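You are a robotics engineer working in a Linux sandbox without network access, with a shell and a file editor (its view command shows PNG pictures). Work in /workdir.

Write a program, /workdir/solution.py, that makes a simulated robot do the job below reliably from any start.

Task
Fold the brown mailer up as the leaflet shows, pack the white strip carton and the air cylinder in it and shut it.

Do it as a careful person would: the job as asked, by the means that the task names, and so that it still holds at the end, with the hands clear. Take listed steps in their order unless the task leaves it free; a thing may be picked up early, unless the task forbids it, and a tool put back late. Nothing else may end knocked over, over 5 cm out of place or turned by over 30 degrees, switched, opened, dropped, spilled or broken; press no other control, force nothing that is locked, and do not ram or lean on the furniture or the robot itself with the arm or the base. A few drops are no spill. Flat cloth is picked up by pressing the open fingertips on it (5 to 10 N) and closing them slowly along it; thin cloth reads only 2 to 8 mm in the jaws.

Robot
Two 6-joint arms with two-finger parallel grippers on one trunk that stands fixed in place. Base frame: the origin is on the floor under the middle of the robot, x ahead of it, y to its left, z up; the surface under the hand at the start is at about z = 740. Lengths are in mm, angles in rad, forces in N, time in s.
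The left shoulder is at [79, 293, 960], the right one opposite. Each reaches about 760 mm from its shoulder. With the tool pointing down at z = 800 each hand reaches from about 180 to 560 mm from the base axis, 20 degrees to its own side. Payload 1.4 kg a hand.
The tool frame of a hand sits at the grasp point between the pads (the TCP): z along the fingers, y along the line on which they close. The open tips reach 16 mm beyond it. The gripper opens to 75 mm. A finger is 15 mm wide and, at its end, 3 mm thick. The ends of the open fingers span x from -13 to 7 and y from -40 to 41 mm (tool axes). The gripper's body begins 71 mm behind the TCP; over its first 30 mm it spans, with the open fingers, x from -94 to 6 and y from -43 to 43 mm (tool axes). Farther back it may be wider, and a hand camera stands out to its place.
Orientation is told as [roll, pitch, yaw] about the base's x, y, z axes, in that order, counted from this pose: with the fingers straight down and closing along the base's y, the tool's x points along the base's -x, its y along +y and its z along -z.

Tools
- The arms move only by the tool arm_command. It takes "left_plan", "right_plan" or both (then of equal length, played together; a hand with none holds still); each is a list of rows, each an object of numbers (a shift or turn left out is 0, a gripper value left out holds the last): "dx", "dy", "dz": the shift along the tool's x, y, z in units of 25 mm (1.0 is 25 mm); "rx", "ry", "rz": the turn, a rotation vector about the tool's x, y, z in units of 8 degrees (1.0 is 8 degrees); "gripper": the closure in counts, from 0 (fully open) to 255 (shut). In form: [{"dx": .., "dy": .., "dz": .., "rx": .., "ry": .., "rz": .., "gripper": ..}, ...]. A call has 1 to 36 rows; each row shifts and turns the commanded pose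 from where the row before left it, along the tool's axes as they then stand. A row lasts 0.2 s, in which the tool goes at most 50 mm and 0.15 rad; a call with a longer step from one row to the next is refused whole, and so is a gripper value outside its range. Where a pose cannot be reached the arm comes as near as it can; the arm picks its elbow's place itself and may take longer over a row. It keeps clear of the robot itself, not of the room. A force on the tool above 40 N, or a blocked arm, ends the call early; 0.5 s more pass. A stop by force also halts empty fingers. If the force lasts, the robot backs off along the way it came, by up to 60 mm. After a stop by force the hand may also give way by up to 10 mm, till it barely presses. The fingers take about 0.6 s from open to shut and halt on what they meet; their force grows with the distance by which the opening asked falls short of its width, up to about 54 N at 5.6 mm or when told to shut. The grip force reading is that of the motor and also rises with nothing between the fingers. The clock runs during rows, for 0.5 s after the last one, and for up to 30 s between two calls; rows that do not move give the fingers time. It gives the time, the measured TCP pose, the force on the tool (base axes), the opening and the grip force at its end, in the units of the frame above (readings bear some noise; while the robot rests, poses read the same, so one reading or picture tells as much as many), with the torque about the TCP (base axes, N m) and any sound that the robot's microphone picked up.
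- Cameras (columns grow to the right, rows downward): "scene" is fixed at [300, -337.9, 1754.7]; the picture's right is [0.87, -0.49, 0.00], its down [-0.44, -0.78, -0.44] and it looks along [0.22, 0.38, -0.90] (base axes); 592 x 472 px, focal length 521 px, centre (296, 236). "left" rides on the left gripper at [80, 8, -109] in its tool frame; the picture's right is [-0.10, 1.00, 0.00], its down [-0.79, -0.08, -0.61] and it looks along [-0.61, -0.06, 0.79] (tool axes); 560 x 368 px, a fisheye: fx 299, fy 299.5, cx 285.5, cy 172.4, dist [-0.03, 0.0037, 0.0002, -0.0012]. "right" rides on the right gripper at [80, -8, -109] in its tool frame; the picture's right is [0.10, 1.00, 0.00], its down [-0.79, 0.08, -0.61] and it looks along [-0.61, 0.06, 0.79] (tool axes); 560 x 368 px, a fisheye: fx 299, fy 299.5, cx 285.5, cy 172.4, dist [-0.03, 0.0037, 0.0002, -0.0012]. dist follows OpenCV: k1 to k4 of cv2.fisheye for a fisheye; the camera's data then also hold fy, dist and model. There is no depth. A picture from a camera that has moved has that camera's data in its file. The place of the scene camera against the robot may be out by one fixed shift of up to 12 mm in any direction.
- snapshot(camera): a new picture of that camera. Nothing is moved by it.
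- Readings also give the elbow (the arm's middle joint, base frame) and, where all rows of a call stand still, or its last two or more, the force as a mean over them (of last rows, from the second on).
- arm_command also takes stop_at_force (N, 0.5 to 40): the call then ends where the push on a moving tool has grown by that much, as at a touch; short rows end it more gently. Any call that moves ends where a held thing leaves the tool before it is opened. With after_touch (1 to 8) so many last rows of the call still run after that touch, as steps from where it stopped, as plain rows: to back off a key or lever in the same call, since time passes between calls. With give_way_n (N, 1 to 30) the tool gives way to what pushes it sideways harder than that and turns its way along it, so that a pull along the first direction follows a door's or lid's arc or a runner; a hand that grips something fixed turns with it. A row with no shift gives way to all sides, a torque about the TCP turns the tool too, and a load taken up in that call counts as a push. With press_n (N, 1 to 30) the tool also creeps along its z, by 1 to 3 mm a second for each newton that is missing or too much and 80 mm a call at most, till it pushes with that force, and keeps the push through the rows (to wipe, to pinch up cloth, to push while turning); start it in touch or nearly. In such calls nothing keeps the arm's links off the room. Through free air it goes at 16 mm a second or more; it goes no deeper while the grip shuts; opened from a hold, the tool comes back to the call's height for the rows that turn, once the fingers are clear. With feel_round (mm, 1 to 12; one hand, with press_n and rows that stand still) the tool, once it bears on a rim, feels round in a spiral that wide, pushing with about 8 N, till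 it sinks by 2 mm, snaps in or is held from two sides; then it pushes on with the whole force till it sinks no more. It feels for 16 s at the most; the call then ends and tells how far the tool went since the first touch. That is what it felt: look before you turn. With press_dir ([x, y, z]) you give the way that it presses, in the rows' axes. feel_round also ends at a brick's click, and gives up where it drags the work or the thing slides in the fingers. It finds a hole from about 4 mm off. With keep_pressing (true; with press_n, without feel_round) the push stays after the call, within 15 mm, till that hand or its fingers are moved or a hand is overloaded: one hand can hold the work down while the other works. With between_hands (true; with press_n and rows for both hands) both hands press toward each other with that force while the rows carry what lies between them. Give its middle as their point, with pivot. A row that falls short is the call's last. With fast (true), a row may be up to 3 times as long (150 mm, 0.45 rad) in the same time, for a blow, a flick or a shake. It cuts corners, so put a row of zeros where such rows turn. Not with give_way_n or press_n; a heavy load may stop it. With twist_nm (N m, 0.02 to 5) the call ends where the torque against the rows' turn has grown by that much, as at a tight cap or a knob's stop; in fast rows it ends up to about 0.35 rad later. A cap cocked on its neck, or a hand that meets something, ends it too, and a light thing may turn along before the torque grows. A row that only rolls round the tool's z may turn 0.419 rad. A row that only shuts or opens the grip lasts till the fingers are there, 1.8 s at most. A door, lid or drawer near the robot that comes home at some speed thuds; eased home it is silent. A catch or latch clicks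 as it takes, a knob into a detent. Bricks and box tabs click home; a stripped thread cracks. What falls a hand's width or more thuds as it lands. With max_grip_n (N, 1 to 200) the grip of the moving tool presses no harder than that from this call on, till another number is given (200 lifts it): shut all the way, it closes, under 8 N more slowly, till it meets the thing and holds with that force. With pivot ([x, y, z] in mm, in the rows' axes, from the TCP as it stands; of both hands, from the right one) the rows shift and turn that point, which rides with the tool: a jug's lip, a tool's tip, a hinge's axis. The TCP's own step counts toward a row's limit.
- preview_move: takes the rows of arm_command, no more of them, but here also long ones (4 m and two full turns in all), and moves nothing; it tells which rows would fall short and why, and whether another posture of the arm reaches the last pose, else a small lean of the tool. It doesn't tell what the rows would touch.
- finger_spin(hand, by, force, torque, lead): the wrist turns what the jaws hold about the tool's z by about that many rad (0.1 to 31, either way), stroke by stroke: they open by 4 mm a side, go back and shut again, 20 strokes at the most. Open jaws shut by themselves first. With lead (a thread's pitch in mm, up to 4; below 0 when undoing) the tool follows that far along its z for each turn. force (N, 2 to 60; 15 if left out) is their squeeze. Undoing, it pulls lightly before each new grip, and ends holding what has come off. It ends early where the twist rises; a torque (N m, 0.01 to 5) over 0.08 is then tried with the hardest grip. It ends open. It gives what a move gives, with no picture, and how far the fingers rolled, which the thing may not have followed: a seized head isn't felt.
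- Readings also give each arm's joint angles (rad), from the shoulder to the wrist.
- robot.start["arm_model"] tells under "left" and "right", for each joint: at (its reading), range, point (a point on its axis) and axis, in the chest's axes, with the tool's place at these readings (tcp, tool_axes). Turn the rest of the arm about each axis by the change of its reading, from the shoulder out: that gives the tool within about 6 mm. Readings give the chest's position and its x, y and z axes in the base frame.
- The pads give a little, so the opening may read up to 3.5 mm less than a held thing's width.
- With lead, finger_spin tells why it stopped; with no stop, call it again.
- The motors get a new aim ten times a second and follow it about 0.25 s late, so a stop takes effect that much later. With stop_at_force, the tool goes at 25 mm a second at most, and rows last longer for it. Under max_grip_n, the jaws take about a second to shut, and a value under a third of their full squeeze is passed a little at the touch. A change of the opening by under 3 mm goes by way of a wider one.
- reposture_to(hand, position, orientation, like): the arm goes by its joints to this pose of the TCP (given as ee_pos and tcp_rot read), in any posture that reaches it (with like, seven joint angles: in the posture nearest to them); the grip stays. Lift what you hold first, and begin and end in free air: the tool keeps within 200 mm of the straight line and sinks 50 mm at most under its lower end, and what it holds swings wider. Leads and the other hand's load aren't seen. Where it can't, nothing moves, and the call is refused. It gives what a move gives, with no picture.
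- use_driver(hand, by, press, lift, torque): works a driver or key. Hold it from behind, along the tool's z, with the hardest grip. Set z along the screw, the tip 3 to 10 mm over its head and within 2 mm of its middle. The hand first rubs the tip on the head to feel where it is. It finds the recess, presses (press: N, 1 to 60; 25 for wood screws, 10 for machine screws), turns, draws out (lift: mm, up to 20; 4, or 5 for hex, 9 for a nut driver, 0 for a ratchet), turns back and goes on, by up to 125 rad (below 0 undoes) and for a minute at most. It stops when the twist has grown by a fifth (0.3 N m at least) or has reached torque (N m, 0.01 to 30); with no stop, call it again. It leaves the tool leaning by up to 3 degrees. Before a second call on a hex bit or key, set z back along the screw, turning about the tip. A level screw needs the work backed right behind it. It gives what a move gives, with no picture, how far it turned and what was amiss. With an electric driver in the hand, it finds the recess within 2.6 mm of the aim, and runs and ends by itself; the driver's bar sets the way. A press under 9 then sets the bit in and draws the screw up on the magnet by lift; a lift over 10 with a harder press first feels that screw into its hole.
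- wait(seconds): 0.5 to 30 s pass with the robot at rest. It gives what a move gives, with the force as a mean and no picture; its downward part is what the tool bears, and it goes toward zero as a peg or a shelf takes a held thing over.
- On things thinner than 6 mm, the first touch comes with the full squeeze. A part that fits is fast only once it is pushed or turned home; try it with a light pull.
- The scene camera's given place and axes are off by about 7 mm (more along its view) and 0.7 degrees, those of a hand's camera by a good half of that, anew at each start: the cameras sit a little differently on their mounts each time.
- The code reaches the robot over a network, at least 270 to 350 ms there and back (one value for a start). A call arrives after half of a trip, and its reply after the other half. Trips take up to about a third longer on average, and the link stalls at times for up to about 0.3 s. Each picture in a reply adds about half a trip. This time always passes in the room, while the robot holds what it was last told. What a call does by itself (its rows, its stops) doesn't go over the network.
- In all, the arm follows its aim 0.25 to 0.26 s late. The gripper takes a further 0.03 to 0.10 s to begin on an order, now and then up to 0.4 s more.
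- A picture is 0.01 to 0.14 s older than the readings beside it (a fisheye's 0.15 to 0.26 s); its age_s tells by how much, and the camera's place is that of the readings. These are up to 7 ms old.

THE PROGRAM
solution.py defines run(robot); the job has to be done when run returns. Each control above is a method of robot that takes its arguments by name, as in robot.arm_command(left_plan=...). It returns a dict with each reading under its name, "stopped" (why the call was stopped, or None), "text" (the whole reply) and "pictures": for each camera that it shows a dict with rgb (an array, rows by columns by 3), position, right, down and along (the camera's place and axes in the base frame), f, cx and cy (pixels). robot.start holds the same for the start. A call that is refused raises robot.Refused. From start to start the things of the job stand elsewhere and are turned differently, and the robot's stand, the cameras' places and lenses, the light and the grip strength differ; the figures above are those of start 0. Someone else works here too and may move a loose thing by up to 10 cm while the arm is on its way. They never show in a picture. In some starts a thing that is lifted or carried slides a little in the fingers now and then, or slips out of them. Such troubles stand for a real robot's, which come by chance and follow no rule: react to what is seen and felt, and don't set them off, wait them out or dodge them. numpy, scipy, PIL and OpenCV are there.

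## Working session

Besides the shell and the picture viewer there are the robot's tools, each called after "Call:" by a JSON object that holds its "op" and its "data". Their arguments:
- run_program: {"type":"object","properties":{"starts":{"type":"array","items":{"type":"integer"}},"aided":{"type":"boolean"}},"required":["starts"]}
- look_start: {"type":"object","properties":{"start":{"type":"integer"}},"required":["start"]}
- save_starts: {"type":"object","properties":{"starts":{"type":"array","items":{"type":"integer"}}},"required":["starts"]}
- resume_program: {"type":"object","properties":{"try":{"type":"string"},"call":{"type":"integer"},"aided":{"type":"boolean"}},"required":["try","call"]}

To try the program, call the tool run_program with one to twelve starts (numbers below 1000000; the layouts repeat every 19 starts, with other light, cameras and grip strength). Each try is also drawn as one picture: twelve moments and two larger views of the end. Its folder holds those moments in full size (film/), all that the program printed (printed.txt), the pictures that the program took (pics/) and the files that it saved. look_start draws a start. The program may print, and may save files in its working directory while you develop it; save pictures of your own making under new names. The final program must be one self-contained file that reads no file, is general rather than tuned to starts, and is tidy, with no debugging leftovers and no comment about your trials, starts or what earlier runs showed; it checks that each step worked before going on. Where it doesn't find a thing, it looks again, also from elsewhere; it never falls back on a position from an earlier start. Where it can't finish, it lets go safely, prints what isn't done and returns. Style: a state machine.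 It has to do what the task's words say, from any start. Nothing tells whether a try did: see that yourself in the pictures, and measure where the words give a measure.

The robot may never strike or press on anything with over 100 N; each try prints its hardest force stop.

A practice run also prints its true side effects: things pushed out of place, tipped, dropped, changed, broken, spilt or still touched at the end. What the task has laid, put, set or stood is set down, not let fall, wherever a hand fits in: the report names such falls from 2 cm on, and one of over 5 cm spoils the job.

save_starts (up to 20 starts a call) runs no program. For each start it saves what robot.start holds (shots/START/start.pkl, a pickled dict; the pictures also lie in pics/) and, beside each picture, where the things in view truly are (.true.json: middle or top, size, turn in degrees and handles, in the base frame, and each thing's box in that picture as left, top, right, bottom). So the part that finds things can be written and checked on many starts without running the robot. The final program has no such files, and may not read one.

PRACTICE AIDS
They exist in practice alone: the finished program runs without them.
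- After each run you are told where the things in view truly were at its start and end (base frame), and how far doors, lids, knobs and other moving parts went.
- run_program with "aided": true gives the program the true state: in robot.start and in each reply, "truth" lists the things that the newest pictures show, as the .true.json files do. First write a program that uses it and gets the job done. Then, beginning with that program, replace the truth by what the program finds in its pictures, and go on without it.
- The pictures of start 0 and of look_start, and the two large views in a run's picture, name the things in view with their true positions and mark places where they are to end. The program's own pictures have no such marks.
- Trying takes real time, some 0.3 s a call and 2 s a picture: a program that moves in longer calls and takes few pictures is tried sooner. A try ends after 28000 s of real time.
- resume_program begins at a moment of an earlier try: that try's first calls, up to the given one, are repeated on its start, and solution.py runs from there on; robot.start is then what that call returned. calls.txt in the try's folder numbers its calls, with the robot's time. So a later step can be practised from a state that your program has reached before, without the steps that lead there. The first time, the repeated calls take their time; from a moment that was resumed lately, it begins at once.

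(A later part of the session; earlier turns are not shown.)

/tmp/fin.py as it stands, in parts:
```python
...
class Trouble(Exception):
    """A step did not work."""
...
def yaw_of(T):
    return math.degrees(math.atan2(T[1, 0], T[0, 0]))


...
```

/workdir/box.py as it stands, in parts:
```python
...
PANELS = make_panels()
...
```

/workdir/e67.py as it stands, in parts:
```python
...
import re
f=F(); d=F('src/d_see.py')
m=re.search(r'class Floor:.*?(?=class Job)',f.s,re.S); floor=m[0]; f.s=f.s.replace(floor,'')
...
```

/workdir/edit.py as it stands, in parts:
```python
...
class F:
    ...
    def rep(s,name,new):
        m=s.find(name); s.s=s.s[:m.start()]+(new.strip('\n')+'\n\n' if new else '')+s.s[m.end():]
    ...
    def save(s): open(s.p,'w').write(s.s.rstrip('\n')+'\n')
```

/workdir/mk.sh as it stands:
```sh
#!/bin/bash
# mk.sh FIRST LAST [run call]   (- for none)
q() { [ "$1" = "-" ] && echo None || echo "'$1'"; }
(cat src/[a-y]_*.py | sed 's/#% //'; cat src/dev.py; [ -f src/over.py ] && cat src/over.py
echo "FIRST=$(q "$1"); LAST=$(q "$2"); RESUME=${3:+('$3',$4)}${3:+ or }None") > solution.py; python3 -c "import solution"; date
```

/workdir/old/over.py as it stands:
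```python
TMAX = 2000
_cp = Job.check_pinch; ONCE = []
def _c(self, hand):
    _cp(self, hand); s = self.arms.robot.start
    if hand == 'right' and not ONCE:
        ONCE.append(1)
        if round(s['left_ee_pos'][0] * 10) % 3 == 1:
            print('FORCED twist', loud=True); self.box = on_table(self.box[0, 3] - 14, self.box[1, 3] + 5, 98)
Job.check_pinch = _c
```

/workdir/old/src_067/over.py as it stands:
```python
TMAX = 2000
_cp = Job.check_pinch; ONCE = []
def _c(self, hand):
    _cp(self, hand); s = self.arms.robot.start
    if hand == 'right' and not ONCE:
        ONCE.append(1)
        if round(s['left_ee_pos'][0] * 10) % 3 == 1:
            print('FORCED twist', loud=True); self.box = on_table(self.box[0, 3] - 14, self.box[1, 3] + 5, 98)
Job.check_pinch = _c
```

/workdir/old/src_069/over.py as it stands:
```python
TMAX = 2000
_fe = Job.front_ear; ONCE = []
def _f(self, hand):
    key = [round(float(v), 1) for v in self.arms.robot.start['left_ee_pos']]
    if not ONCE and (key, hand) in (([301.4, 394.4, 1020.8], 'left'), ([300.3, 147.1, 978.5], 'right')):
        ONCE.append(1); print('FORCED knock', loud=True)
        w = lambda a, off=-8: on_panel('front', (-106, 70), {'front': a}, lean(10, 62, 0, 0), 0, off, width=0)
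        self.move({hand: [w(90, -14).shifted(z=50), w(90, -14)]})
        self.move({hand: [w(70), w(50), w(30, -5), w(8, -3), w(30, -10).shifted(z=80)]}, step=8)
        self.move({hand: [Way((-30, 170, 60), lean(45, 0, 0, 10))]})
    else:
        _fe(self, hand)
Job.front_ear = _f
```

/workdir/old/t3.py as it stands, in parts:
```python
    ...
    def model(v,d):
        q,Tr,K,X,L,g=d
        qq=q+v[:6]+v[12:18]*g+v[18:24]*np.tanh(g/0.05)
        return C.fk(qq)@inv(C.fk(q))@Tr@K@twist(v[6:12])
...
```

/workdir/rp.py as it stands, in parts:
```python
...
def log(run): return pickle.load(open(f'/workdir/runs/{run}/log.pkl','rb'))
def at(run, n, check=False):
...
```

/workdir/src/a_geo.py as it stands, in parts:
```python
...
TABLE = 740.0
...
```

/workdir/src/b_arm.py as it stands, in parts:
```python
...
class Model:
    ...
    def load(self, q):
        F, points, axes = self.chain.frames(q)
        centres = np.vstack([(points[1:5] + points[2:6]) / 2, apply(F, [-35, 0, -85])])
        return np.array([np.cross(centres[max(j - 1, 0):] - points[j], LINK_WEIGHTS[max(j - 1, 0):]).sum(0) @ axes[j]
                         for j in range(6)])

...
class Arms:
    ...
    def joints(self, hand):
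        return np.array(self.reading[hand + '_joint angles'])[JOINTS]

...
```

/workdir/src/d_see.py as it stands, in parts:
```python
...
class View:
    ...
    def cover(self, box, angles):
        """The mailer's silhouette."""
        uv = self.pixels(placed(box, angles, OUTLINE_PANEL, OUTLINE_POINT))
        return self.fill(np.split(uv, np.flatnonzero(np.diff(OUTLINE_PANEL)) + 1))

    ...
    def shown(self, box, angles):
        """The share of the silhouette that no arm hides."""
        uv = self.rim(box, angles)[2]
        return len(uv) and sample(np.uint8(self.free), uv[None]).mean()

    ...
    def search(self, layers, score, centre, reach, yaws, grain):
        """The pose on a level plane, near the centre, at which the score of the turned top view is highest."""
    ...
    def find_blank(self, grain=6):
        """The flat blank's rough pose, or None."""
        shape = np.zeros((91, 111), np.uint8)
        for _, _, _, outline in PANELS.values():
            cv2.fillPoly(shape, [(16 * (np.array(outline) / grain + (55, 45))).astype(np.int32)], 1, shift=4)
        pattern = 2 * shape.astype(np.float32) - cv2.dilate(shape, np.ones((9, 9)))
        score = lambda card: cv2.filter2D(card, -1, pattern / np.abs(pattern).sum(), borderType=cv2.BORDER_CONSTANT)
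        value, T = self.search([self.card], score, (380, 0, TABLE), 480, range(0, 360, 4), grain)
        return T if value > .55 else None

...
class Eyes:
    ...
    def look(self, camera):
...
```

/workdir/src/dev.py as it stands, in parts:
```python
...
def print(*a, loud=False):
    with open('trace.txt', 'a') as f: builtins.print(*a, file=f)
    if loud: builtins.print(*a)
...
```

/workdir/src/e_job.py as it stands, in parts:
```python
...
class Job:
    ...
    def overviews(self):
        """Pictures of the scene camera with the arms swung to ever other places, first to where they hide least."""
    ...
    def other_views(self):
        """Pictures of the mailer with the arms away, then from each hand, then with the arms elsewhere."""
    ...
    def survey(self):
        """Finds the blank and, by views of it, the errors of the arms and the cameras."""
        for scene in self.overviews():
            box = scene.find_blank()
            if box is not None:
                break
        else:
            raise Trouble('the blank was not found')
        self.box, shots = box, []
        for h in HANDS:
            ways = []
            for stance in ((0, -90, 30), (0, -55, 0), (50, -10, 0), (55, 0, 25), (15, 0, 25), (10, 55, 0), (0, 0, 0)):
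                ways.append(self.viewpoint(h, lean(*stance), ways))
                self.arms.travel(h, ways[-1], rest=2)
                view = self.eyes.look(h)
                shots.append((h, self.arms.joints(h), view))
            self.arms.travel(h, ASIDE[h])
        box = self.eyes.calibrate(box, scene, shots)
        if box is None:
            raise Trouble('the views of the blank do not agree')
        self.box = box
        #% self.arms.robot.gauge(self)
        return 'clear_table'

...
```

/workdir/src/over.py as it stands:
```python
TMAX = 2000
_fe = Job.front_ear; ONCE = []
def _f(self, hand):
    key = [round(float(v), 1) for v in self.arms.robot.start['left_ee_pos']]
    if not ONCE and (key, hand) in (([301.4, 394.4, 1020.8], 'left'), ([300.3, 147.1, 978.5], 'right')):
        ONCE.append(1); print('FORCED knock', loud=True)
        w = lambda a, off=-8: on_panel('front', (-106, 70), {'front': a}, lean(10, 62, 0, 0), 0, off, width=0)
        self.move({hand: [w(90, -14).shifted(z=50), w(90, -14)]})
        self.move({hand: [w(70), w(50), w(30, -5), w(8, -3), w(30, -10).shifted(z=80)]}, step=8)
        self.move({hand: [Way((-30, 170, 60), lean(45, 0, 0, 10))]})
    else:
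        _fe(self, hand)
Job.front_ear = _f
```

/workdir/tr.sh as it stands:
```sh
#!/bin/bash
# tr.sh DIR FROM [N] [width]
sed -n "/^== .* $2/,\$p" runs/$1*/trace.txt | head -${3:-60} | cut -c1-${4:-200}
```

```bash
cd /workdir && sed -n 84,192p src/e_job.py | cut -c1-220; cat src/b_arm.py | sed -n 1,305p | cut -c1-200
```

```text
class Job:
    def __init__(self, robot):
        self.arms = Arms(robot)
        self.eyes = Eyes(self.arms)
        self.box, self.angles, self.items, self.outcomes = np.eye(4), {}, {}, [{}]
        self.visits = collections.Counter()
        self.bearing = dict.fromkeys(HANDS, 2)      # how hard a prying fingertip bears on the table

    def work(self):
        """Runs the states. After trouble the hands let go, the mailer is looked at and the state is tried again."""
        state, upset = 'survey', False
        faults = (Trouble, self.arms.robot.Refused, ValueError, LookupError, ArithmeticError, StopIteration, cv2.error)
        while state != 'done' and self.visits[state] < VISITS:
            self.visits[state] += 1
            try:
                if upset:
                    self.let_go()
                    if state != 'survey':
                        self.outcomes.reverse()
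                        self.see(shift=20, turn=8)
                state, upset = self.step(state), False
            except faults as trouble:
                print(f'{state}: {trouble}')
                upset = True
        try:
            self.stand_aside() if state == 'done' else self.let_go()
        except faults as trouble:
            print(f'The hands may not be clear: {trouble}')
        print('The mailer is packed and shut.' if state == 'done' else 'Not done: ' + ', '.join(STATES[STATES.index(state):]))

    def step(self, state):
        name, *what = state.split()
        return getattr(self, name)(*what)

    @property
    def frame(self):
        """The mailer's frame, turned by quarters to lie about as the robot's does."""
        return self.box @ pose(R=rz(-90 * round(yaw_of(self.box) / 90)))

    def move(self, paths, **how):
        """Takes hands through ways that are given for the left hand in the working frame."""
        self.arms.go({h: [w.sided(h).moved(self.frame) for w in ways] for h, ways in paths.items()}, **how)

    def press(self, hand, way, force=16, drag=0):
        self.arms.press(hand, way.but(push=(0, drag, -force)).sided(hand).moved(self.frame))

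    def firmly(self, hand, ways, axes=(1, 1, 1), more=(0, 0, 0), **how):
        """Takes a hand through ways one by one, and makes up for how far it is held back along the axes.

        Gives what it adds to the ways by then, and how far the hand still is from the last one.
        """
        for way in ways:
            self.move({hand: [way.shifted(*more)]}, **how)
            short = self.arms.lag(hand) @ self.frame[:3, :3] * (1, SIGN[hand], 1) - more
            more = np.clip(more + .7 * short * axes, -20, 20)
        return more, short

    def here(self, hand):
        return self.arms.way[hand].moved(inv(self.frame)).sided(hand)

    def expect(self, *outcomes):
        """Notes the angles at which a step may leave the creases, the hoped-for ones first. They may also stay."""
        self.outcomes = [*outcomes, {}]

    def fit(self, view, angles, loose, shift, turn):
        """Fits the mailer to a view. Its angles are known, but the loose ones may be off by so many degrees."""
        names = list(PANELS)[1:] + ['tilt']
        sigma = np.array([loose.get(n, 1.5 * (n in PANELS)) for n in names])
        mean = np.array([angles.get(n, 0) for n in names])
        flat = lambda u: self.box @ pose((shift * u[0], shift * u[1], 0), rz(turn * u[2]))
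        state = lambda u: (flat(u) @ about((59, 0, 0), (0, 1, 0), mean[-1] + sigma[-1] * u[-1]), dict(zip(names, mean + sigma * u[3:])))
        u, covariance, share = settle([view], state, 3 + len(names))
        box, found = state(u)
        #% self.arms.robot.compare(flat(u), {n: found[n] for n in loose}, share, (view.card * view.cover(box, found)).sum())
        return Fit((view.card * view.cover(box, found)).sum(), share, flat(u), {**angles, **{n: found[n] for n in loose}})

    def judge(self, view, shift, turn, scale):
        """The best fit among the outcomes. Later ones, and angles in between, have to fit clearly better."""
        loose = {n: scale * max(6, abs(angle - self.angles.get(n, 0)) / 3) for outcome in self.outcomes for n, angle in outcome.items()}
        if scale > 1:
            loose = {**dict.fromkeys(self.angles, 4 * scale), **loose}
        better = lambda a, b: b if b.overlap > a.overlap + CLEARLY else a
        fit = lambda angles, loose: self.fit(view, {**self.angles, **angles}, loose, scale * shift, scale * turn)
        best = functools.reduce(better, [fit(outcome, {}) for outcome in self.outcomes])
        return better(best, fit(best.angles, loose)) if loose else best

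    def see(self, shift=10, turn=3):
        """Looks at the mailer. In doubt, looks again from elsewhere and allows for more."""
        plain = lambda view: view.shown(self.box, {**self.angles, **self.outcomes[0]}) > .45
        view = self.eyes.look('scene')
        fit = plain(view) and self.judge(view, shift, turn, 1)
        if not fit or fit.share < FIT:
            for view in filter(plain, self.other_views()):
                fits = (self.judge(view, shift, turn, scale) for scale in (1, 2, 4))
                fit = next((fit for fit in fits if fit.share > FIT), None) or self.judge(view, shift, turn, 1)
                if fit.share > FIT - .12:
                    break
            else:
                raise Trouble('the mailer does not look as it should')
        self.angles, self.outcomes = fit.angles, [{}]
        self.moved_to(fit.box)

    def moved_to(self, box):
        """Notes the mailer's new pose. What lies in it has gone along."""
        self.items.update({name: box @ inv(self.box) @ place for name, place in self.items.items() if self.inside(name)})
        self.box = box



# ---------------------------------------------------------------- the arms

JOINTS = [0, 1, 3, 4, 5, 6]
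TIP = np.array([0, 0, 16.0])
OPEN = 75.0
EASY_JOINTS = np.array([0, .5, 1.5, 1.1, 1.57, 0])
HAND_CORNERS = [(x, y, z) for x, ys, z in ((96, 18, -117), (-94, 44, -56), (6, 44, -82), (-45, 30, -190)) for y in (ys, -ys)]
HAND_EDGES = np.vstack([np.linspace(a, b, 12) for a, b in (((-8, 0, 16), (-94, 0, -56)), ((6, 0, 16), (6, 0, -82)))])
SHOULDERS = 172                # how far forward the robot's shoulder beam comes, with a margin
GIVE = 1 / np.array([80, 80, 80, 10, 10, 10.0]) + [.001, .001, .001, .009, .009, .009]    # rad per N m
LINK_WEIGHTS = np.array([1.47, .98, .47, .4, .7])[:, None] * [0, 0, -9.81e-3]
# An arm's errors: joint offsets, the camera's mount, the arm's mount and the sag of each joint.
ERROR_MEAN = np.r_[np.zeros(18), np.radians([0, .07, .05, .4, 0, 0])]
ERROR_SIGMA = np.r_[.02, .02, .02, .08, .04, .08, 3, 3, 7, .006, .006, .006, 20, 20, 10, .012, .012, .003,
                    np.radians([.01, .04, .06, .15, .15, .1])]


class Chain:
    """Kinematics of one arm, in the base frame."""

    def __init__(self, model, chest):
        self.q0 = np.array(model['at'])[JOINTS]
        self.lo, self.hi = np.array(model['range'])[JOINTS].T
        self.points = np.array(model['point'])[JOINTS] + chest
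        self.axes = np.array([unit(model['axis'][j]) for j in JOINTS])
        u, _, vt = np.linalg.svd(np.array(model['tool_axes']).T)
        self.tool = pose(np.array(model['tcp']) + chest, u @ vt)

    def frames(self, q):
        R, t = np.eye(3), np.zeros(3)
        points, axes = [], []
        for p, a, d in zip(self.points, self.axes, q - self.q0):
            points.append(R @ p + t)
            axes.append(R @ a)
            S = rot(a * d)
            t = t + R @ (p - S @ p)
            R = R @ S
        return pose(t, R) @ self.tool, np.array(points), np.array(axes)

    def fk(self, q):
        return self.frames(q)[0]

    def ik(self, T, at, q, lo, hi):
        """Joint angles for a pose, and what is left over (mm, rad). At a joint's end the point `at` counts most."""
        q, goal = np.clip(q, lo, hi), apply(T, at)
        for _ in range(40):
            F, points, axes = self.frames(q)
            P = apply(F, at)
            e = np.r_[goal - P, 40 * rotvec(T[:3, :3] @ F[:3, :3].T)]
            J = np.vstack([np.cross(axes, P - points).T, 40 * axes.T])
            for _ in range(3):
                d = np.linalg.solve(J.T @ J + 10 * np.eye(6), J.T @ e)
                stuck = (q <= lo) & (d < 0) | (q >= hi) & (d > 0)
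                if not stuck.any():
                    break
                J[:, stuck] = 0
            if np.abs(d).max() < 5e-5:
                break
            q = np.clip(q + d * min(1.0, 0.3 / np.abs(d).max()), lo, hi)
        return q, (np.linalg.norm(e[:3]), np.linalg.norm(e[3:]) / 40)


class Model:
    """Where a hand and its camera truly are for given joint readings."""

    def __init__(self, start, hand):
        self.chain = Chain(start['arm_model'][hand], np.array(start['chest position']))
        self.lens = inv(read_pose(start, hand)) @ cam_pose(start['pictures'][hand])
        self.root = pose(self.chain.points[0])
        self.error = ERROR_MEAN.copy()

    def load(self, q):
        F, points, axes = self.chain.frames(q)
        centres = np.vstack([(points[1:5] + points[2:6]) / 2, apply(F, [-35, 0, -85])])
        return np.array([np.cross(centres[max(j - 1, 0):] - points[j], LINK_WEIGHTS[max(j - 1, 0):]).sum(0) @ axes[j]
                         for j in range(6)])

    def mount(self, e):
        return self.root @ twist(e[12:18]) @ inv(self.root)

    def tool(self, q, e=None, load=None):
        e = self.error if e is None else e
        load = self.load(q) if load is None else load
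        return self.mount(e) @ self.chain.fk(q + e[:6] + e[18:] * load)

    def camera(self, e=None):
        return self.lens @ twist((self.error if e is None else e)[6:12])

    def solve(self, way, q):
        """Joint readings that truly bring the hand to the way, and by how much they miss it (mm, rad)."""
        c, e = self.chain, self.error
        shift = e[:6] + e[18:] * self.load(q)
        q, miss = c.ik(inv(self.mount(e)) @ way.T, way.at, q + shift, c.lo + shift + .03, c.hi + shift - .03)
        return q - e[:6] - e[18:] * self.load(q - shift), miss

    def command(self, way, q):
        """The pose to ask for so that the soft arm comes to the way and pushes there as it says."""
        q, miss = self.solve(way, q)
        F, points, axes = self.chain.frames(q)
        torque = np.cross(axes, apply(F, way.at) - points) @ way.push / 1000
        return q, self.chain.fk(q + torque * GIVE), miss


class Way:
    """A hand's pose, told by the place P of its point `at`, with the push of that point and the jaws' width."""

    def __init__(self, P, R, at=TIP, push=(0, 0, 0), width=None):
        self.P, self.at, self.push = (np.array(v, float) for v in (P, at, push))
        self.R, self.width = R, width

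    @property
    def T(self):
        return pose(self.P - self.R @ self.at, self.R)

    def but(self, **changes):
        return Way(**{**self.__dict__, **changes})

    def shifted(self, x=0, y=0, z=0):
        return self.but(P=self.P + (x, y, z))

    def by_tip(self):
        """The same pose, told by the fingertips and without its push."""
        return Way(apply(self.T, TIP), self.R, width=self.width)

    def moved(self, X):
        return Way(apply(X, self.P), X[:3, :3] @ self.R, self.at, X[:3, :3] @ self.push, self.width)

    def sided(self, hand):
        """The way itself for the left hand, its mirror image for the right."""
        S = np.diag([1.0, SIGN[hand], 1])
        return Way(S @ self.P, S @ self.R @ S, S @ self.at, S @ self.push, self.width)

    def toward(self, other, s):
        at = self.at + s * (other.at - self.at)
        a, b = apply(self.T, at), apply(other.T, at)
        return Way(a + s * (b - a), self.R @ rot(s * rotvec(self.R.T @ other.R)), at,
                   self.push + s * (other.push - self.push), other.width)


class Arms:
    """Moves the hands through ways given in the base frame."""

    def __init__(self, robot):
        self.robot, self.reading, self.clicks = robot, robot.start, 0
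        self.model = {h: Model(robot.start, h) for h in HANDS}
        self.way, self.q, self.asked = {}, {}, {}
        for h in HANDS:
            self.sync(h)

    def joints(self, hand):
        return np.array(self.reading[hand + '_joint angles'])[JOINTS]

    def tool(self, hand):
        return self.model[hand].tool(self.joints(hand))

    def width(self, hand):
        return self.reading[hand + '_width']

    def lag(self, hand):
        """How far the hand's point is from where it was sent."""
        way = self.way[hand]
        return way.P - apply(self.tool(hand), way.at)

    def sync(self, hand):
        T = self.tool(hand)
        self.way[hand], self.q[hand] = Way(apply(T, TIP), T[:3, :3]), self.joints(hand)
        self.asked[hand] = read_pose(self.reading, hand)

    def span(self, hand, P):
        """The distance of points from the arm's upright first axis."""
        return np.linalg.norm((P - self.model[hand].root[:3, 3])[..., :2], axis=-1)

    def stance(self, hand, P, heading=None):
        """A hand's easy orientation at P: upright when near, leaning toward its shoulder when far."""
        out = P - self.model[hand].root[:3, 3]
        bearing = math.degrees(math.atan2(out[1], out[0]))
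        tilt = np.clip((self.span(hand, P) - 410) / 4, 0, 50)
        return rz(bearing) @ ry(-tilt) @ aim(-bearing / 2 if heading is None else heading - bearing)

    def reaches(self, hand, way, margin=0, elbow=.55):
        """Whether the hand gets there with travel left in each joint, a bent elbow, and clear of the shoulders."""
        model = self.model[hand]
        q, miss = model.solve(way, EASY_JOINTS)
        spare = np.minimum(q - model.chain.lo, model.chain.hi - q).min()
        return miss[0] < 1 and miss[1] < .01 and spare > .12 and q[2] > elbow and apply(way.T, HAND_CORNERS)[:, 0].min() > SHOULDERS + margin

    def room(self, hand, way):
        """How far ahead of the shoulders the robot takes the hand to be when it is asked for that way."""
        return apply(self.model[hand].command(way, EASY_JOINTS)[1], HAND_CORNERS)[:, 0].min() - SHOULDERS

    def rows(self, paths, step, turn):
        """For each hand the (way, joints, pose to ask for) of every row; the hands take each leg together."""
        rows = {h: [(self.way[h], self.q[h], self.asked[h])] for h in paths}
        for k in range(max(map(len, paths.values()))):
            legs = {h: (rows[h][-1][0], path[min(k, len(path) - 1)]) for h, path in paths.items()}
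            count = 1
            for h, (a, b) in legs.items():
                far, angle = gap(rows[h][-1][2], self.model[h].command(b, rows[h][-1][1])[1])
                count = max(count, np.linalg.norm(apply(a.T, b.at) - b.P) / step, gap(a.T, b.T)[1] / turn,
                            far / 42, angle / .13, np.linalg.norm(a.push - b.push) / 4)
            count = math.ceil(count - 1e-6)
            for i in range(count):
                ends, parts = {}, 1
                for h, (a, b) in legs.items():
                    way = a.toward(b, (i + 1) / count)
                    q, asked, miss = self.model[h].command(way, rows[h][-1][1])
                    self.missed(h, miss)
                    far, angle = gap(rows[h][-1][2], asked)
                    ends[h], parts = (way, q, rows[h][-1][2], asked), max(parts, int(max(far / 49, angle / .148)) + 1)
                for h, (way, q, before, asked) in ends.items():
                    rows[h] += [(way, q, blend(before, asked, (j + 1) / parts)) for j in range(parts)]
        return {h: r[1:] for h, r in rows.items()}

    def missed(self, hand, miss):
        if miss[0] > 15 or miss[1] > .5:
            raise Trouble(f'a pose is out of the {hand} arm\'s reach')

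    def go(self, paths, step=35, turn=0.12, rest=0, retries=3, keep=False, **options):
        """Takes hands through their ways. With keep, a held thing that leaves the jaws ends the move."""
        rows = {h: r + r[-1:] * rest for h, r in self.rows(paths, step, turn).items()}
        while all(rows.values()):
            before = {h: [self.asked[h]] + [row[2] for row in r] for h, r in rows.items()}
            self.reading = self.robot.arm_command(**{h + '_plan': [self.row(h, *row) for row in r[:36]] for h, r in rows.items()}, **options)
            self.clicks += 'click' in self.reading['text']
            if self.reading['stopped']:
                rest_of = self.recover(rows, retries, keep)
                return self.go(rest_of, step, turn, rest, retries - 1, keep, **options)
            done = 36
            for key, text in self.reading.items():
                if 'out of reach' in key:
                    done = self.fell_short(key.split()[0], text, before)
            rows = {h: r[done:] for h, r in rows.items()}

    def fell_short(self, hand, text, asked):
        """A row that fell short ends its call. A little is let pass; gives the number of rows that ran."""
        done = int(re.search(r'row (\d+)', text)[1])
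        short = [float(v) for v in re.search(r'short by ([\d.]+) mm and ([\d.]+)', text).groups()]
        self.asked.update({h: poses[done] for h, poses in asked.items()})
        row = gap(asked[hand][done - 1], asked[hand][done])
        self.asked[hand] = blend(asked[hand][done], asked[hand][done - 1], min(1, max(short[0] / (row[0] + 1), short[1] / (row[1] + .02))))
        if short[0] > 25 or short[1] > .2:
            for h in asked:
                self.sync(h)
            raise Trouble(f'a pose is out of the {hand} arm\'s reach ({text})')
        return done

    def recover(self, rows, retries, keep):
        """After a stop both hands have let up. One that pinned the work presses again. Gives the ways that are left."""
        why = self.reading['stopped']
        number, let_go = re.search(r'row (\d+)', why), 'left the tool' in why
        pressing = {h: self.way[h] for h in HANDS if h not in rows and self.presses(h)}
        for h in HANDS:
            self.sync(h)
        if let_go and keep:
            raise Slip('a thing slipped out of the jaws')
        if not (retries and (let_go or any(f'({h} hand)' in why for h in pressing))):
            raise (Blocked if 'blocked' in why else Trouble)(f'a move was cut short ({why})')
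        for h, way in pressing.items():
            self.press(h, way)
        done = int(number[1]) if number else 36
        return {h: [row[0] for row in r[min(max(done - 2, 0), len(r) - 1):]] for h, r in rows.items()}

    def presses(self, hand):
        return bool(self.way[hand].push[2] < -10)

    def press(self, hand, way):
        """Sets a hand down on the work and builds up its push, less of it if the robot takes the arm for blocked."""
        for share in (1, .85, .7):
            with contextlib.suppress(Blocked):
                return self.go({hand: [way.but(push=(0, 0, 0)), way.but(push=share * way.push)]}, step=5, retries=1)
        raise Trouble(f'the {hand} hand could not pin the mailer')

    def halfway(self, hand, a, b):
        """The way between two others, with the hand turned the way round that its wrist allows."""
        model, half = self.model[hand], a.toward(b, .5)
        q = np.mean([model.solve(way, EASY_JOINTS)[0] for way in (a, b)], axis=0)
        return min([half, half.but(R=half.R @ rz(180))], key=lambda w: gap(w.T, model.chain.fk(q))[1])

    def travel(self, hand, way, **how):
        self.go({hand: [self.halfway(hand, self.way[hand].but(push=(0, 0, 0)), way), way]}, **how)

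    def row(self, hand, way, q, asked):
        D = inv(self.asked[hand]) @ asked
        v = np.r_[D[:3, 3] / 25, rotvec(D[:3, :3]) / math.radians(8)]
        row = dict(zip(('dx', 'dy', 'dz', 'rx', 'ry', 'rz'), v.round(5).tolist()))
        if way.width is not None:
            row['gripper'] = round(255 * (1 - way.width / OPEN))
        self.way[hand], self.q[hand], self.asked[hand] = way, q, asked
        return row

    def anchor(self):
        """Sets the commanded poses anew, as they creep over many relative steps. The hands must be in free air."""
        for h in HANDS:
            R = self.asked[h][:3, :3] @ DOWN
            angles = [math.atan2(R[2, 1], R[2, 2]), -math.asin(R[2, 0]), math.atan2(R[1, 0], R[0, 0])]
            try:
                self.reading = self.robot.reposture_to(hand=h, position=self.asked[h][:3, 3].tolist(), orientation=angles,
                                                       like=self.reading[h + '_joint angles'])
            except self.robot.Refused:
                pass

    def wait(self, seconds):
        self.reading = self.robot.wait(seconds=seconds)
```

```bash
cd /workdir && rm -f src/over.py && ./mk.sh - - && cat > q1.py <<'E'
from rp import *
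import glob, json, os
run='069_start224'
L=log(run)
print(L[0][1]['pictures']['scene']['position'], L[0][1]['pictures']['scene']['along'])
for n in (6,9,12,15):
    j=at(run,n); v=j.eyes.look('scene')
    grain=6
    shape = np.zeros((91, 111), np.uint8)
    for _, _, _, outline in PANELS.values():
        cv2.fillPoly(shape, [(16 * (np.array(outline) / grain + (55, 45))).astype(np.int32)], 1, shift=4)
    pattern = 2 * shape.astype(np.float32) - cv2.dilate(shape, np.ones((9, 9)))
    score = lambda card: cv2.filter2D(card, -1, pattern / np.abs(pattern).sum(), borderType=cv2.BORDER_CONSTANT)
    value, T = v.search([v.card], score, (380, 0, TABLE), 480, range(0, 360, 4), grain)
    print(n, value, T[:2,3], yaw_of(T), v.shown(T,{}))
    print(j.arms.model['right'].chain.lo, j.arms.model['right'].chain.hi, j.arms.joints('right'))
seen={}
for f in sorted(glob.glob('runs/*/pics/000_scene.json')+glob.glob('shots/*/pics/000_scene.json')):
    d=json.load(open(f)); s=int(f.split('/')[1].split('start')[-1].split('_')[0]) if 'start' in f or 'shots' in f else -1
    seen[s]=np.round(d['position'])
for s in sorted(seen, key=lambda s:(s%19,s)): print(s%19,s,seen[s].astype(int).tolist(),end=' | ')
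E
python3 q1.py 2>&1 | tail -20 | cut -c1-6000
```

```text
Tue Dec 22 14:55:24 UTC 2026
[-551.5 -873.6 1898. ] [ 0.6  0.5 -0.6]
6 0.34514468908309937 [371.7  58.5] 32.0 0.6183206106870229
[-2.6 -1.5  0.  -1.5  0.  -2.1] [3.  2.1 3.1 1.5 3.1 2.1] [ 0.1 -0.1  1.6  1.3  1.5 -0.3]
9 0.3319190740585327 [371.7  58.5] 32.0 0.6030534351145038
[-2.6 -1.5  0.  -1.5  0.  -2.1] [3.  2.1 3.1 1.5 3.1 2.1] [-0.5 -0.1  1.6  1.3  1.5 -0.3]
12 0.30696654319763184 [371.7  58.5] 32.0 0.5267175572519084
[-2.6 -1.5  0.  -1.5  0.  -2.1] [3.  2.1 3.1 1.5 3.1 2.1] [-1.  -0.1  1.6  1.3  1.5 -0.3]
15 0.27076584100723267 [371.7  58.5] 32.0 0.4580152671755725
[-2.6 -1.5  0.  -1.5  0.  -2.1] [3.  2.1 3.1 1.5 3.1 2.1] [-1.5 -0.1  1.6  1.3  1.5 -0.3]
0 0 [300, -338, 1755] | 0 190 [300, -203, 1825] | 0 209 [261, 183, 1849] | 1 1 [96, -50, 2160] | 1 191 [120, -232, 2105] | 1 229 [82, -292, 2125] | 2 2 [29, -218, 1754] | 2 192 [98, -238, 1733] | 2 211 [36, -231, 1756] | 3 3 [63, -88, 1789] | 3 193 [90, -239, 1787] | 4 4 [118, -147, 1823] | 4 175 [119, -42, 1822] | 4 213 [82, -180, 1778] | 5 5 [215, -206, 1776] | 5 176 [274, 13, 1813] | 5 233 [295, -270, 1810] | 6 6 [155, -143, 1760] | 6 177 [128, -155, 1751] | 6 234 [-663, 1416, 2246] | 7 7 [119, -179, 1820] | 7 197 [190, -51, 1828] | 8 8 [128, 143, 1755] | 8 179 [276, 337, 1763] | 8 198 [167, -550, 1618] | 9 9 [232, 112, 1829] | 9 161 [334, -101, 1733] | 9 180 [285, 16, 1868] | 9 199 [262, -85, 1867] | 10 10 [294, 245, 1741] | 10 181 [279, -36, 1867] | 10 200 [89, 304, 2118] | 11 11 [273, -49, 1840] | 11 163 [76, -770, 1329] | 11 182 [316, -144, 1806] | 11 239 [140, -525, 2062] | 12 12 [38, -209, 1785] | 12 183 [121, -176, 1813] | 12 202 [3, -169, 1777] | 12 221 [152, -201, 1732] | 13 13 [139, -141, 1761] | 13 184 [169, 24, 1781] | 13 203 [131, -230, 1835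] | 14 14 [24, -312, 2077] | 14 185 [255, -295, 1794] | 14 204 [256, -375, 1769] | 15 15 [182, 172, 1808] | 15 186 [-110, -462, 1942] | 15 224 [-552, -874, 1898] | 16 16 [235, -260, 1782] | 16 187 [46, -121, 1785] | 16 225 [77, -152, 2141] | 17 17 [152, 547, 1538] | 17 188 [138, -266, 1738] | 18 18 [329, 33, 1763] | 18 189 [265, -349, 1766] | 
```

```bash
cd /workdir && cat > q2.py <<'E'
from rp import *
import glob, time
runs={}
for f in sorted(glob.glob('runs/06*/log.pkl')):
    r=f.split('/')[1]; runs[int(r.split('start')[1].split('_')[0])]=r
grain=6
shape = np.zeros((91, 111), np.uint8)
for _, _, _, outline in PANELS.values():
    cv2.fillPoly(shape, [(16 * (np.array(outline) / grain + (55, 45))).astype(np.int32)], 1, shift=4)
pattern = 2 * shape.astype(np.float32) - cv2.dilate(shape, np.ones((9, 9)))
pattern/=np.abs(pattern).sum()
print(pattern.sum())
f=lambda a,p: cv2.filter2D(a,-1,p,borderType=cv2.BORDER_CONSTANT)
s1=lambda c:f(c,pattern)
s2=lambda c:f(c,pattern)/(f(np.abs(c),np.abs(pattern))+.2)
done=set()
for s,run in sorted(runs.items(),reverse=True):
    if s%19 in done and s not in (224,234,163): continue
    done.add(s%19)
    try:
        L=log(run); k=next(k for k,l in enumerate(L) if l[0].startswith('snap') and 'scene' in l[1]['pictures'])
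        j=at(run,k); v=j.eyes.look('scene')
    except Exception as e: print(run,'x',e); continue
    out=[]
    for sc in (s1,s2):
        val,T=v.search([v.card],sc,(380,0,TABLE),480,range(0,360,4),grain); out.append((val,T))
    c=v.card.copy(); c[cv2.dilate(v.cover(out[1][1],{}),np.ones((41,41)))>0]=-1
    fp=[v.search([c],sc,(380,0,TABLE),480,range(0,360,12),grain)[0] for sc in (s1,s2)]
    print(run,[ '%.2f (%d,%d,%d)'%(a,T[0,3],T[1,3],yaw_of(T)) for a,T in out],'false %.2f %.2f'%tuple(fp))
E
time python3 q2.py 2>&1 | tail -30
```

```text
0.48617375
069_start239 ['0.88 (424,-57,-28)', '0.77 (424,-57,-28)'] false 0.03 0.12
069_start234 ['0.57 (289,155,32)', '0.70 (284,152,32)'] false 0.08 0.23
069_start233 ['0.87 (425,-18,-36)', '0.78 (425,-18,-36)'] false 0.05 0.18
069_start229 ['0.90 (390,-84,-32)', '0.78 (390,-84,-32)'] false 0.05 0.19
069_start225 ['0.90 (344,-28,16)', '0.79 (344,-28,16)'] false 0.05 0.18
069_start224 ['0.35 (371,58,32)', '0.60 (366,55,32)'] false 0.07 0.21
068_start221 ['0.88 (302,-12,0)', '0.78 (296,-12,0)'] false 0.06 0.19
068_start213 ['0.75 (257,-84,-12)', '0.75 (251,-83,-12)'] false 0.03 0.10
068_start211 ['0.83 (291,-81,16)', '0.77 (291,-81,16)'] false 0.05 0.16
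069_start209 ['0.91 (438,-4,-28)', '0.79 (438,-4,-28)'] false 0.06 0.18
068_start204 ['0.91 (418,20,-28)', '0.80 (415,15,-28)'] false 0.06 0.21
069_start203 ['0.75 (240,4,8)', '0.76 (240,4,8)'] false 0.04 0.16
069_start200 ['0.90 (415,-204,20)', '0.79 (415,-204,20)'] false 0.05 0.18
069_start199 ['0.87 (443,20,28)', '0.77 (443,20,28)'] false 0.06 0.14
069_start198 ['0.82 (385,-71,4)', '0.76 (385,-71,4)'] false 0.04 0.17
067_start197 ['0.87 (332,40,-23)', '0.77 (332,40,-23)'] false 0.05 0.19
067_start193 ['0.88 (330,148,-28)', '0.79 (321,146,-28)'] false 0.05 0.18
067_start189 ['0.89 (388,41,-19)', '0.79 (388,41,-19)'] false 0.06 0.16
067_start188 ['0.84 (294,-76,36)', '0.78 (294,-76,36)'] false 0.06 0.19
067_start163 ['0.90 (411,-43,-28)', '0.79 (411,-43,-28)'] false 0.04 0.16
real	0m19.025s
user	0m17.989s
sys	0m0.790s
```

```bash
cd /workdir && grep -E "^==|TROUBLE" runs/069_start234/trace.txt | cut -c1-120 | tr '\n' ';'; echo; grep -c other_view runs/069_start234/trace.txt;  grep -E "^==|TROUBLE" runs/069_start198/trace.txt | cut -c1-120 | tr '\n' ';'; grep -c other_view runs/069_start198/trace.txt; sed -n 716,815p src/e_job.py | cut -c1-230
```

```text
== 0 survey t=0 14:20:16;== 37 clear_table t=71 14:22:21;== 78 turn_blank t=193 14:25:52;== 84 turn_blank t=209 14:26:19;== 90 turn_blank t=220 14:26:38;== 92 crease_back t=223 14:26:40;== 107 crease_front t=260 14:27:44;== 127 back_wall t=304 14:28:52;== 145 back_wall t=358 14:30:06;== 145 front_wall t=358 14:30:06;== 165 front_wall t=417 14:31:17;== 165 turn_back t=417 14:31:17;== 171 turn_back t=432 14:31:45;== 185 turn_back t=465 14:32:23;== 185 ears right t=465 14:32:23;== 212 ears right t=537 14:33:36;== 212 ears left t=537 14:33:36;== 239 ears left t=611 14:34:48;== 239 square t=611 14:34:48;== 262 square t=665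 14:35:42;== 262 crease_side left t=665 14:35:42;== 297 crease_side left t=744 14:37:09;== 297 roll_side left t=744 14:37:09;== 343 roll_side left t=845 14:39:08;== 343 crease_side right t=845 14:39:08;== 383 crease_side right t=936 14:40:48;== 383 roll_side right t=936 14:40:48;== 424 roll_side right t=1018 14:42:44;== 424 pack carton t=1018 14:42:44;== 452 pack carton t=1082 14:44:05;== 474 pack carton t=1127 14:45:03;== 474 pack cylinder t=1127 14:45:03;== 502 pack cylinder t=1184 14:46:14;== 502 wing left t=1184 14:46:14;== 528 wing left t=1247 14:47:38;== 528 wing right t=1247 14:47:38;== 554 wing right t=1309 14:48:41;== 554 tuck t=1309 14:48:41;== 601 tuck t=1419 14:50:39;== 601 shut t=1419 14:50:39;
0
== 0 survey t=0 14:18:59;== 37 clear_table t=72 14:21:10;== 53 turn_blank t=115 14:22:06;== 66 turn_blank t=143 14:22:41;== 81 turn_blank t=172 14:23:22;== 94 turn_blank t=201 14:23:57;== 107 turn_blank t=227 14:24:34;== 109 crease_back t=230 14:24:36;== 124 crease_front t=270 14:25:41;== 137 back_wall t=297 14:26:35;== 149 back_wall t=336 14:27:24;== 149 front_wall t=336 14:27:24;== 166 front_wall t=389 14:28:30;== 166 turn_back t=389 14:28:30;== 172 turn_back t=404 14:28:55;== 178 turn_back t=419 14:29:17;== 178 ears right t=419 14:29:17;== 195 ears right t=471 14:30:30;== 195 ears left t=471 14:30:30;== 211 ears left t=520 14:31:39;== 211 square t=520 14:31:39;== 223 square t=550 14:32:19;== 223 crease_side left t=550 14:32:19;== 247 crease_side left t=606 14:33:36;== 247 roll_side left t=606 14:33:36;== 281 roll_side left t=675 14:35:04;== 281 crease_side right t=675 14:35:04;== 328 crease_side right t=781 14:37:14;== 328 roll_side right t=781 14:37:14;== 369 roll_side right t=863 14:38:58;== 369 pack carton t=863 14:38:58;== 394 pack carton t=917 14:39:39;== 413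 pack carton t=956 14:40:07;== 413 pack cylinder t=956 14:40:07;== 438 pack cylinder t=1008 14:40:57;== 438 wing left t=1008 14:40:57;== 461 wing left t=1064 14:42:11;== 461 wing right t=1064 14:42:11;== 484 wing right t=1122 14:43:25;== 484 tuck t=1122 14:43:25;== 534 tuck t=1237 14:47:00;== 534 shut t=1237 14:47:00;0
    def review(self):
        """Ends a step: takes both hands off the mailer and looks at it."""
        self.rise(*HANDS)
        self.see()

    def ready(self, room=32):
        """Begins a step: brings the mailer back to its place if it has wandered, and both hands beside it."""
        x, y = self.box[:2, 3] - STRAIGHT[:2]
        wall_free = self.angles['front'] > 55 and apply(panel_poses(self.angles)['flap'], (BACK[-1], 0, 0))[0] > -8
        if wall_free and not (-14 < x < room and abs(y) < 28 and abs(yaw_of(self.box)) < 7):
            self.stand_aside()
            self.slide(on_table(*STRAIGHT))
            self.review()
        self.rise(*HANDS)
        self.arms.anchor()

    def hold(self, hand, x=-14, z=CARD):
        """Pins the base to the table, through what lies on it up to the height z."""
        way = Way((x, 8 - z / 3, z), lean(23 - z / 5, 0, 22), (6.5, 3, 16), width=0)
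        self.move({hand: [way.but(P=(-45, 150, 110)), way.but(P=(x - 26, 20, 95)), way.shifted(z=14)]})
        self.press(hand, way)

    def front_ear(self, hand):
        at = lambda a, out, heading, back, f, off=4: on_panel('left front ear', (-83, 142), {**self.angles, 'left front ear': a}, lean(out, heading, 0, back), f, off, width=0)
        self.move({hand: [at(0, 10, 68, 10, 0, 18).shifted(-16, 0, 70), at(0, 10, 68, 20, 0, 18)]})
        #@ **{hand + ' front ear': 70}
        self.move({hand: [at(0, 10, 68, 20, 0), at(35, 15, 58, 18, 1), at(70, 25, 35, 16, 1.5)]}, step=9)
        #@ **{hand + ' front ear': 140}
        self.move({hand: [at(95, 32, 15, 18, 1.5), at(120, 38, 0, 18, 1.5), at(140, 42, 0, 16, 2)]}, step=9)
        self.arms.wait(7)
        #@ **{hand + ' front ear': 83}
        self.move({hand: [at(110, 40, 0, 18, 1), at(83, 40, 0, 18, 0, 10), at(83, 45, 0, 10, 0, 60).shifted(z=10)]}, step=15)

    def back_ear(self, hand):
        at = lambda a, out, tilt, f, off=6: on_panel('left back ear', (86, 142), {**self.angles, 'left back ear': a}, lean(out, 0, tilt), f, off, width=0)
        first = at(0, 62, -8, 0, 20)
        self.move({hand: [first.shifted(-60, 50, 15), first.shifted(0, 45, 10), first]})
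        #@ **{hand + ' back ear': 70}
        self.move({hand: [at(0, 62, -8, 0), at(35, 62, 0, 1), at(70, 62, 12, 2)]}, step=9)
        #@ **{hand + ' back ear': 140}
        self.move({hand: [at(95, 62, 24, 2.5), at(120, 60, 30, 3), at(148, 63, 32, 4.5)]}, step=9)
        self.arms.wait(7)
        #@ **{hand + ' back ear': 83}
        self.move({hand: [at(110, 60, 30, 1), at(83, 55, 20, 0, 12), at(83, 45, 15, 0, 60).shifted(-20, 0, 15)]}, step=15)

    def raise_front(self, hand):
        """Pushes the front wall upright with a fingertip. If it leans far out, its edge is brought up first."""
        front = lambda a, y, f=0, off=4: on_panel('front', (-106, y), {'front': a}, lean(10, 62, 0, 20), f, off, width=0)
        edge = lambda a, f, off: Way((-59 - 62 * cosd(a) - off, 70, 62 * sind(a) - 12), lean(10, 62, 0, 2), push=(f, 0, 0), width=0)
        start = max(self.angles['front'], 20)
        if start < 64:
            self.move({hand: [edge(start, 0, 18).shifted(z=70), edge(start, 0, 18)]})
            #@ front=70
            self.move({hand: [edge(a, 1.5, 4) for a in np.linspace(start, 70, 4)]}, step=6)
        else:
            self.move({hand: [front(66, 150, 0, 14).shifted(z=20), front(66, 70, 0, 14)]}, step=25)
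        #@ front=92
        self.move({hand: [front(92, 70, 2)]}, step=8, rest=2)
        #@ front=82
        self.move({hand: [front(78, 70), front(78, 90, 0, 8).shifted(z=50)]}, step=15)

    def square(self):
        """Pushes the front and back walls, which have given way, upright again."""
        hand = 'left'
        if min(self.angles['back'], self.angles['front']) > 75:
            return 'crease_side left'
        self.ready(14)
        self.expect({'back': 81, 'front': 82})
        self.hold('right')
        back = lambda a, y, f=0, off=8: on_panel('back', (160, y), {'back': a}, lean(62, 0, -10), f, off, width=0)
        #@ back=66
        self.move({hand: [back(66, 165, 0, 20).shifted(x=-50, z=-20), back(66, 165, 0, 16), back(66, 108, 0, 16)]}, step=20)
        #@ back=92
        self.move({hand: [back(93, 108, 1)]}, step=8, rest=2)
        #@ back=83
        self.move({hand: [back(78, 108), back(78, 170, 0, 12), Way((20, 180, 70), lean(40, 20, 0, 10))]}, step=15)
        self.raise_front(hand)
        self.review()
        return 'square'

    def ears(self, hand):
        front, back = f'{hand} front ear', f'{hand} back ear'
        if min(self.angles.get(front, 0), self.angles.get(back, 0)) > 60:
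            return 'ears left' if hand == 'right' else 'square'
        self.ready(14)
        self.hold(OTHER[hand])
        if self.angles['front'] < 58:
            self.expect({'front': 80})
            self.raise_front(hand)
        else:
            front_in, back_in = {front: 87, 'front': 72}, {back: 82, 'back': 65}
            self.expect({**front_in, **back_in}, front_in, back_in, {**back_in, 'front': 30})
            if self.angles.get(front, 0) <= 60:
                self.front_ear(hand)
            if self.angles.get(back, 0) <= 60:
                self.back_ear(hand)
        self.review()
        return f'ears {hand}'

    def crease_side(self, hand):
```

```bash
cd /workdir && cat > e1.py <<'E'
from edit import F
d=F('src/d_see.py')
d.rep("""        score = lambda card: cv2.filter2D(card, -1, pattern / np.abs(pattern).sum(), borderType=cv2.BORDER_CONSTANT)
""","""        weigh = lambda image, weights: cv2.filter2D(image, -1, weights / np.abs(weights).sum(), borderType=cv2.BORDER_CONSTANT)
        score = lambda card: weigh(card, pattern) / (weigh(np.abs(card), np.abs(pattern)) + .2)
""")
d.rep("return T if value > .55 else None","return T if value > .45 else None")
d.rep('''"""The flat blank's rough pose, or None."""''','''"""The flat blank's rough pose, or None. Hidden parts count neither for nor against it."""''')
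d.save()
e=F('src/e_job.py')
e.rep("""        for scene in self.overviews():
            box = scene.find_blank()
            if box is not None:
                break
        else:
            raise Trouble('the blank was not found')
""","""        views = self.other_views()
        scene = next(views)
        for view in itertools.chain([scene], views):
            box = view.find_blank()
            if box is not None:
                break
        else:
            raise Trouble('the blank was not found')
        if scene.shown(box, {}) < .7:
            scene = max(self.overviews(), key=lambda view: view.shown(box, {}))
""")
e.save()
E
cat edit.py; python3 e1.py; ./tr.sh 069_start200 square 45 200 | cut -c1-260 | head -50
```

```text
import re
class F:
    def __init__(s, path='src/e_job.py'): s.p=path; s.s=open(path).read()
    def find(s,name):
        m=re.search(r'^( *)def %s\(.*?(?=^\1def |^class |^\1@|\Z)'%name,s.s,re.S|re.M); assert m,name; return m
    def rep(s,name,new):
        m=s.find(name); s.s=s.s[:m.start()]+(new.strip('\n')+'\n\n' if new else '')+s.s[m.end():]
    def sub(s,a,b):
        assert a in s.s,a; s.s=s.s.replace(a,b)
    def add(s,new): s.s=s.s.rstrip('\n')+'\n\n'+new.strip('\n')+'\n'
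    def save(s): open(s.p,'w').write(s.s.rstrip('\n')+'\n')
== 190 square t=482 14:31:48
191 anchor:6 left(-0.0,0.3,-1.7) t=485.7
192 anchor:6 right(-2.5,-0.4,-1.6) t=486.7
193 hold:3 r(-14,-7,17)d(-3,0,1)F(-3,-1,1)w0 M(382,1,-0.2) B=64 F=57 lid=3
194 hold:4 r(-14,-7,3)d(-5,-5,-3)F(-0,1,17)w0
195 square:10 l(116,108,87)d(-2,0,-6)F(8,3,-2)w0
196 square:12 l(63,108,103)d(-1,1,-3)F(3,1,0)w0 B=92 Lw=3
197 square:14 l(20,180,70)d(0,1,-0)F(3,2,-1)w0 B=81 Lw=2
198 raise_fro:6 l(-110,70,41)d(2,-1,3)F(0,-0,2)w0
199 raise_fro:8 l(-84,70,46)d(2,-1,5)F(-3,1,3)w0 F=75
200 raise_fro:12 l(-63,70,48)d(3,-1,3)F(-2,1,3)w0 F=92 Lw=2
201 raise_fro:14 l(-78,90,95)d(-2,-0,-2)F(0,-1,-2)w0 F=67
202 rise:7 l(-45,200,130)d(-1,-0,-1)F(-2,-0,0)w0 r(-45,-200,130)d(-2,0,-3)F(2,-0,-1)w0 M(382,1,0.0)
203 see:3 #31 scene
   see 0.81 13174 M(375,9,0.5) err(-2.9,-0.4,0.3)
   see 0.86 13278 M(377,8,0.3) err(-0.3,-1.4,0.0)
   see 0.96 13418 M(376,9,0.4) err(-1.2,-0.6,0.1) B=79/? F=68/?
== 203 square t=515 14:32:28
204 anchor:6 left(-1.2,0.1,-1.4) t=517.0
205 anchor:6 right(-0.8,-0.2,-1.3) t=518.1
206 hold:3 r(-14,-7,17)d(-3,-0,1)F(-1,-0,1)w0 M(382,1,-0.2) B=81 F=67 lid=3
207 hold:4 r(-14,-7,3)d(-5,-5,-4)F(-1,-1,19)w0
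208 square:10 l(116,108,87)d(-1,0,-2)F(-8,-1,1)w0
209 square:12 l(63,108,103)d(0,2,-3)F(3,-0,-1)w0 B=91 Lw=3
210 square:14 l(20,180,70)d(1,0,-2)F(4,2,-1)w0 B=81 Lw=2
211 raise_fro:10 l(-92,70,38)d(-0,0,1)F(0,-0,-1)w0
212 raise_fro:12 l(-63,70,48)d(3,1,1)F(-1,0,-0)w0 F=92 Lw=2
213 raise_fro:14 l(-78,90,95)d(-2,0,-3)F(0,-0,-1)w0 M(382,1,-0.3) F=67
214 rise:7 l(-45,200,130)d(-1,-1,-1)F(-3,-2,-0)w0 r(-45,-200,130)d(-1,1,-1)F(-2,1,-0)w0 M(383,2,0.0)
215 see:3 #32 scene
   see 0.81 13197 M(375,10,0.5) err(-3.5,-0.9,0.2)
   see 0.99 13422 M(377,10,0.3) err(-1.5,-0.9,0.0)
   see 0.98 13422 M(377,10,0.3) err(-1.5,-0.9,0.0) B=79/? F=69/?
== 215 square t=544 14:33:03
216 anchor:6 left(-0.7,-0.1,-0.4) t=546.5
217 anchor:6 right(0.1,0.1,-0.5) t=547.5
218 hold:3 r(-14,-7,17)d(-2,0,1)F(-1,0,1)w0 M(383,2,-0.2) B=81 F=67 lid=3
219 hold:4 r(-14,-7,3)d(-5,-5,-4)F(-1,-0,17)w0
220 square:10 l(116,108,87)d(-0,1,0)F(-7,-1,2)w0
221 square:12 l(63,108,103)d(-1,2,-4)F(3,1,0)w0 B=91 Lw=4
222 square:14 l(20,180,70)d(1,0,-1)F(5,2,-2)w0 B=81 Lw=1
223 raise_fro:10 l(-92,70,38)d(-1,0,1)F(-1,2,0)w0
224 raise_fro:12 l(-63,70,48)d(3,-0,1)F(-2,-0,-1)w0 F=92 Lw=1
225 raise_fro:14 l(-78,90,95)d(-1,-0,-2)F(1,-0,-1)w0 F=67
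226 rise:7 l(-45,200,130)d(-0,-1,0)F(-4,-0,-0)w0 r(-45,-200,130)d(-1,-0,-3)F(-1,0,0)w0 M(383,2,0.0)Traceback (most recent call last):
  File "/workdir/e1.py", line 3, in <module>
    d.rep("""        score = lambda card: cv2.filter2D(card, -1, pattern / np.abs(pattern).sum(), borderType=cv2.BORDER_CONSTANT)
    ~~~~~^^^^^^^^^^^^^^^^^^^^^^^^^^^^^^^^^^^^^^^^^^^^^^^^^^^^^^^^^^^^^^^^^^^^^^^^^^^^^^^^^^^^^^^^^^^^^^^^^^^^^^^^^^^^^^^^^^^^^^^^
    ""","""        weigh = lambda image, weights: cv2.filter2D(image, -1, weights / np.abs(weights).sum(), borderType=cv2.BORDER_CONSTANT)
    ^^^^^^^^^^^^^^^^^^^^^^^^^^^^^^^^^^^^^^^^^^^^^^^^^^^^^^^^^^^^^^^^^^^^^^^^^^^^^^^^^^^^^^^^^^^^^^^^^^^^^^^^^^^^^^^^^^^^^^^^^^^^^^^^^^^^^^
            score = lambda card: weigh(card, pattern) / (weigh(np.abs(card), np.abs(pattern)) + .2)
            ^^^^^^^^^^^^^^^^^^^^^^^^^^^^^^^^^^^^^^^^^^^^^^^^^^^^^^^^^^^^^^^^^^^^^^^^^^^^^^^^^^^^^^^
    """)
    ^^^^
  File "/workdir/edit.py", line 7, in rep
    m=s.find(name); s.s=s.s[:m.start()]+(new.strip('\n')+'\n\n' if new else '')+s.s[m.end():]
  File "/workdir/edit.py", line 5, in find
    m=re.search(r'^( *)def %s\(.*?(?=^\1def |^class |^\1@|\Z)'%name,s.s,re.S|re.M); assert m,name; return m
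                                                                                           ^
AssertionError:         score = lambda card: cv2.filter2D(card, -1, pattern / np.abs(pattern).sum(), borderType=cv2.BORDER_CONSTANT)
```

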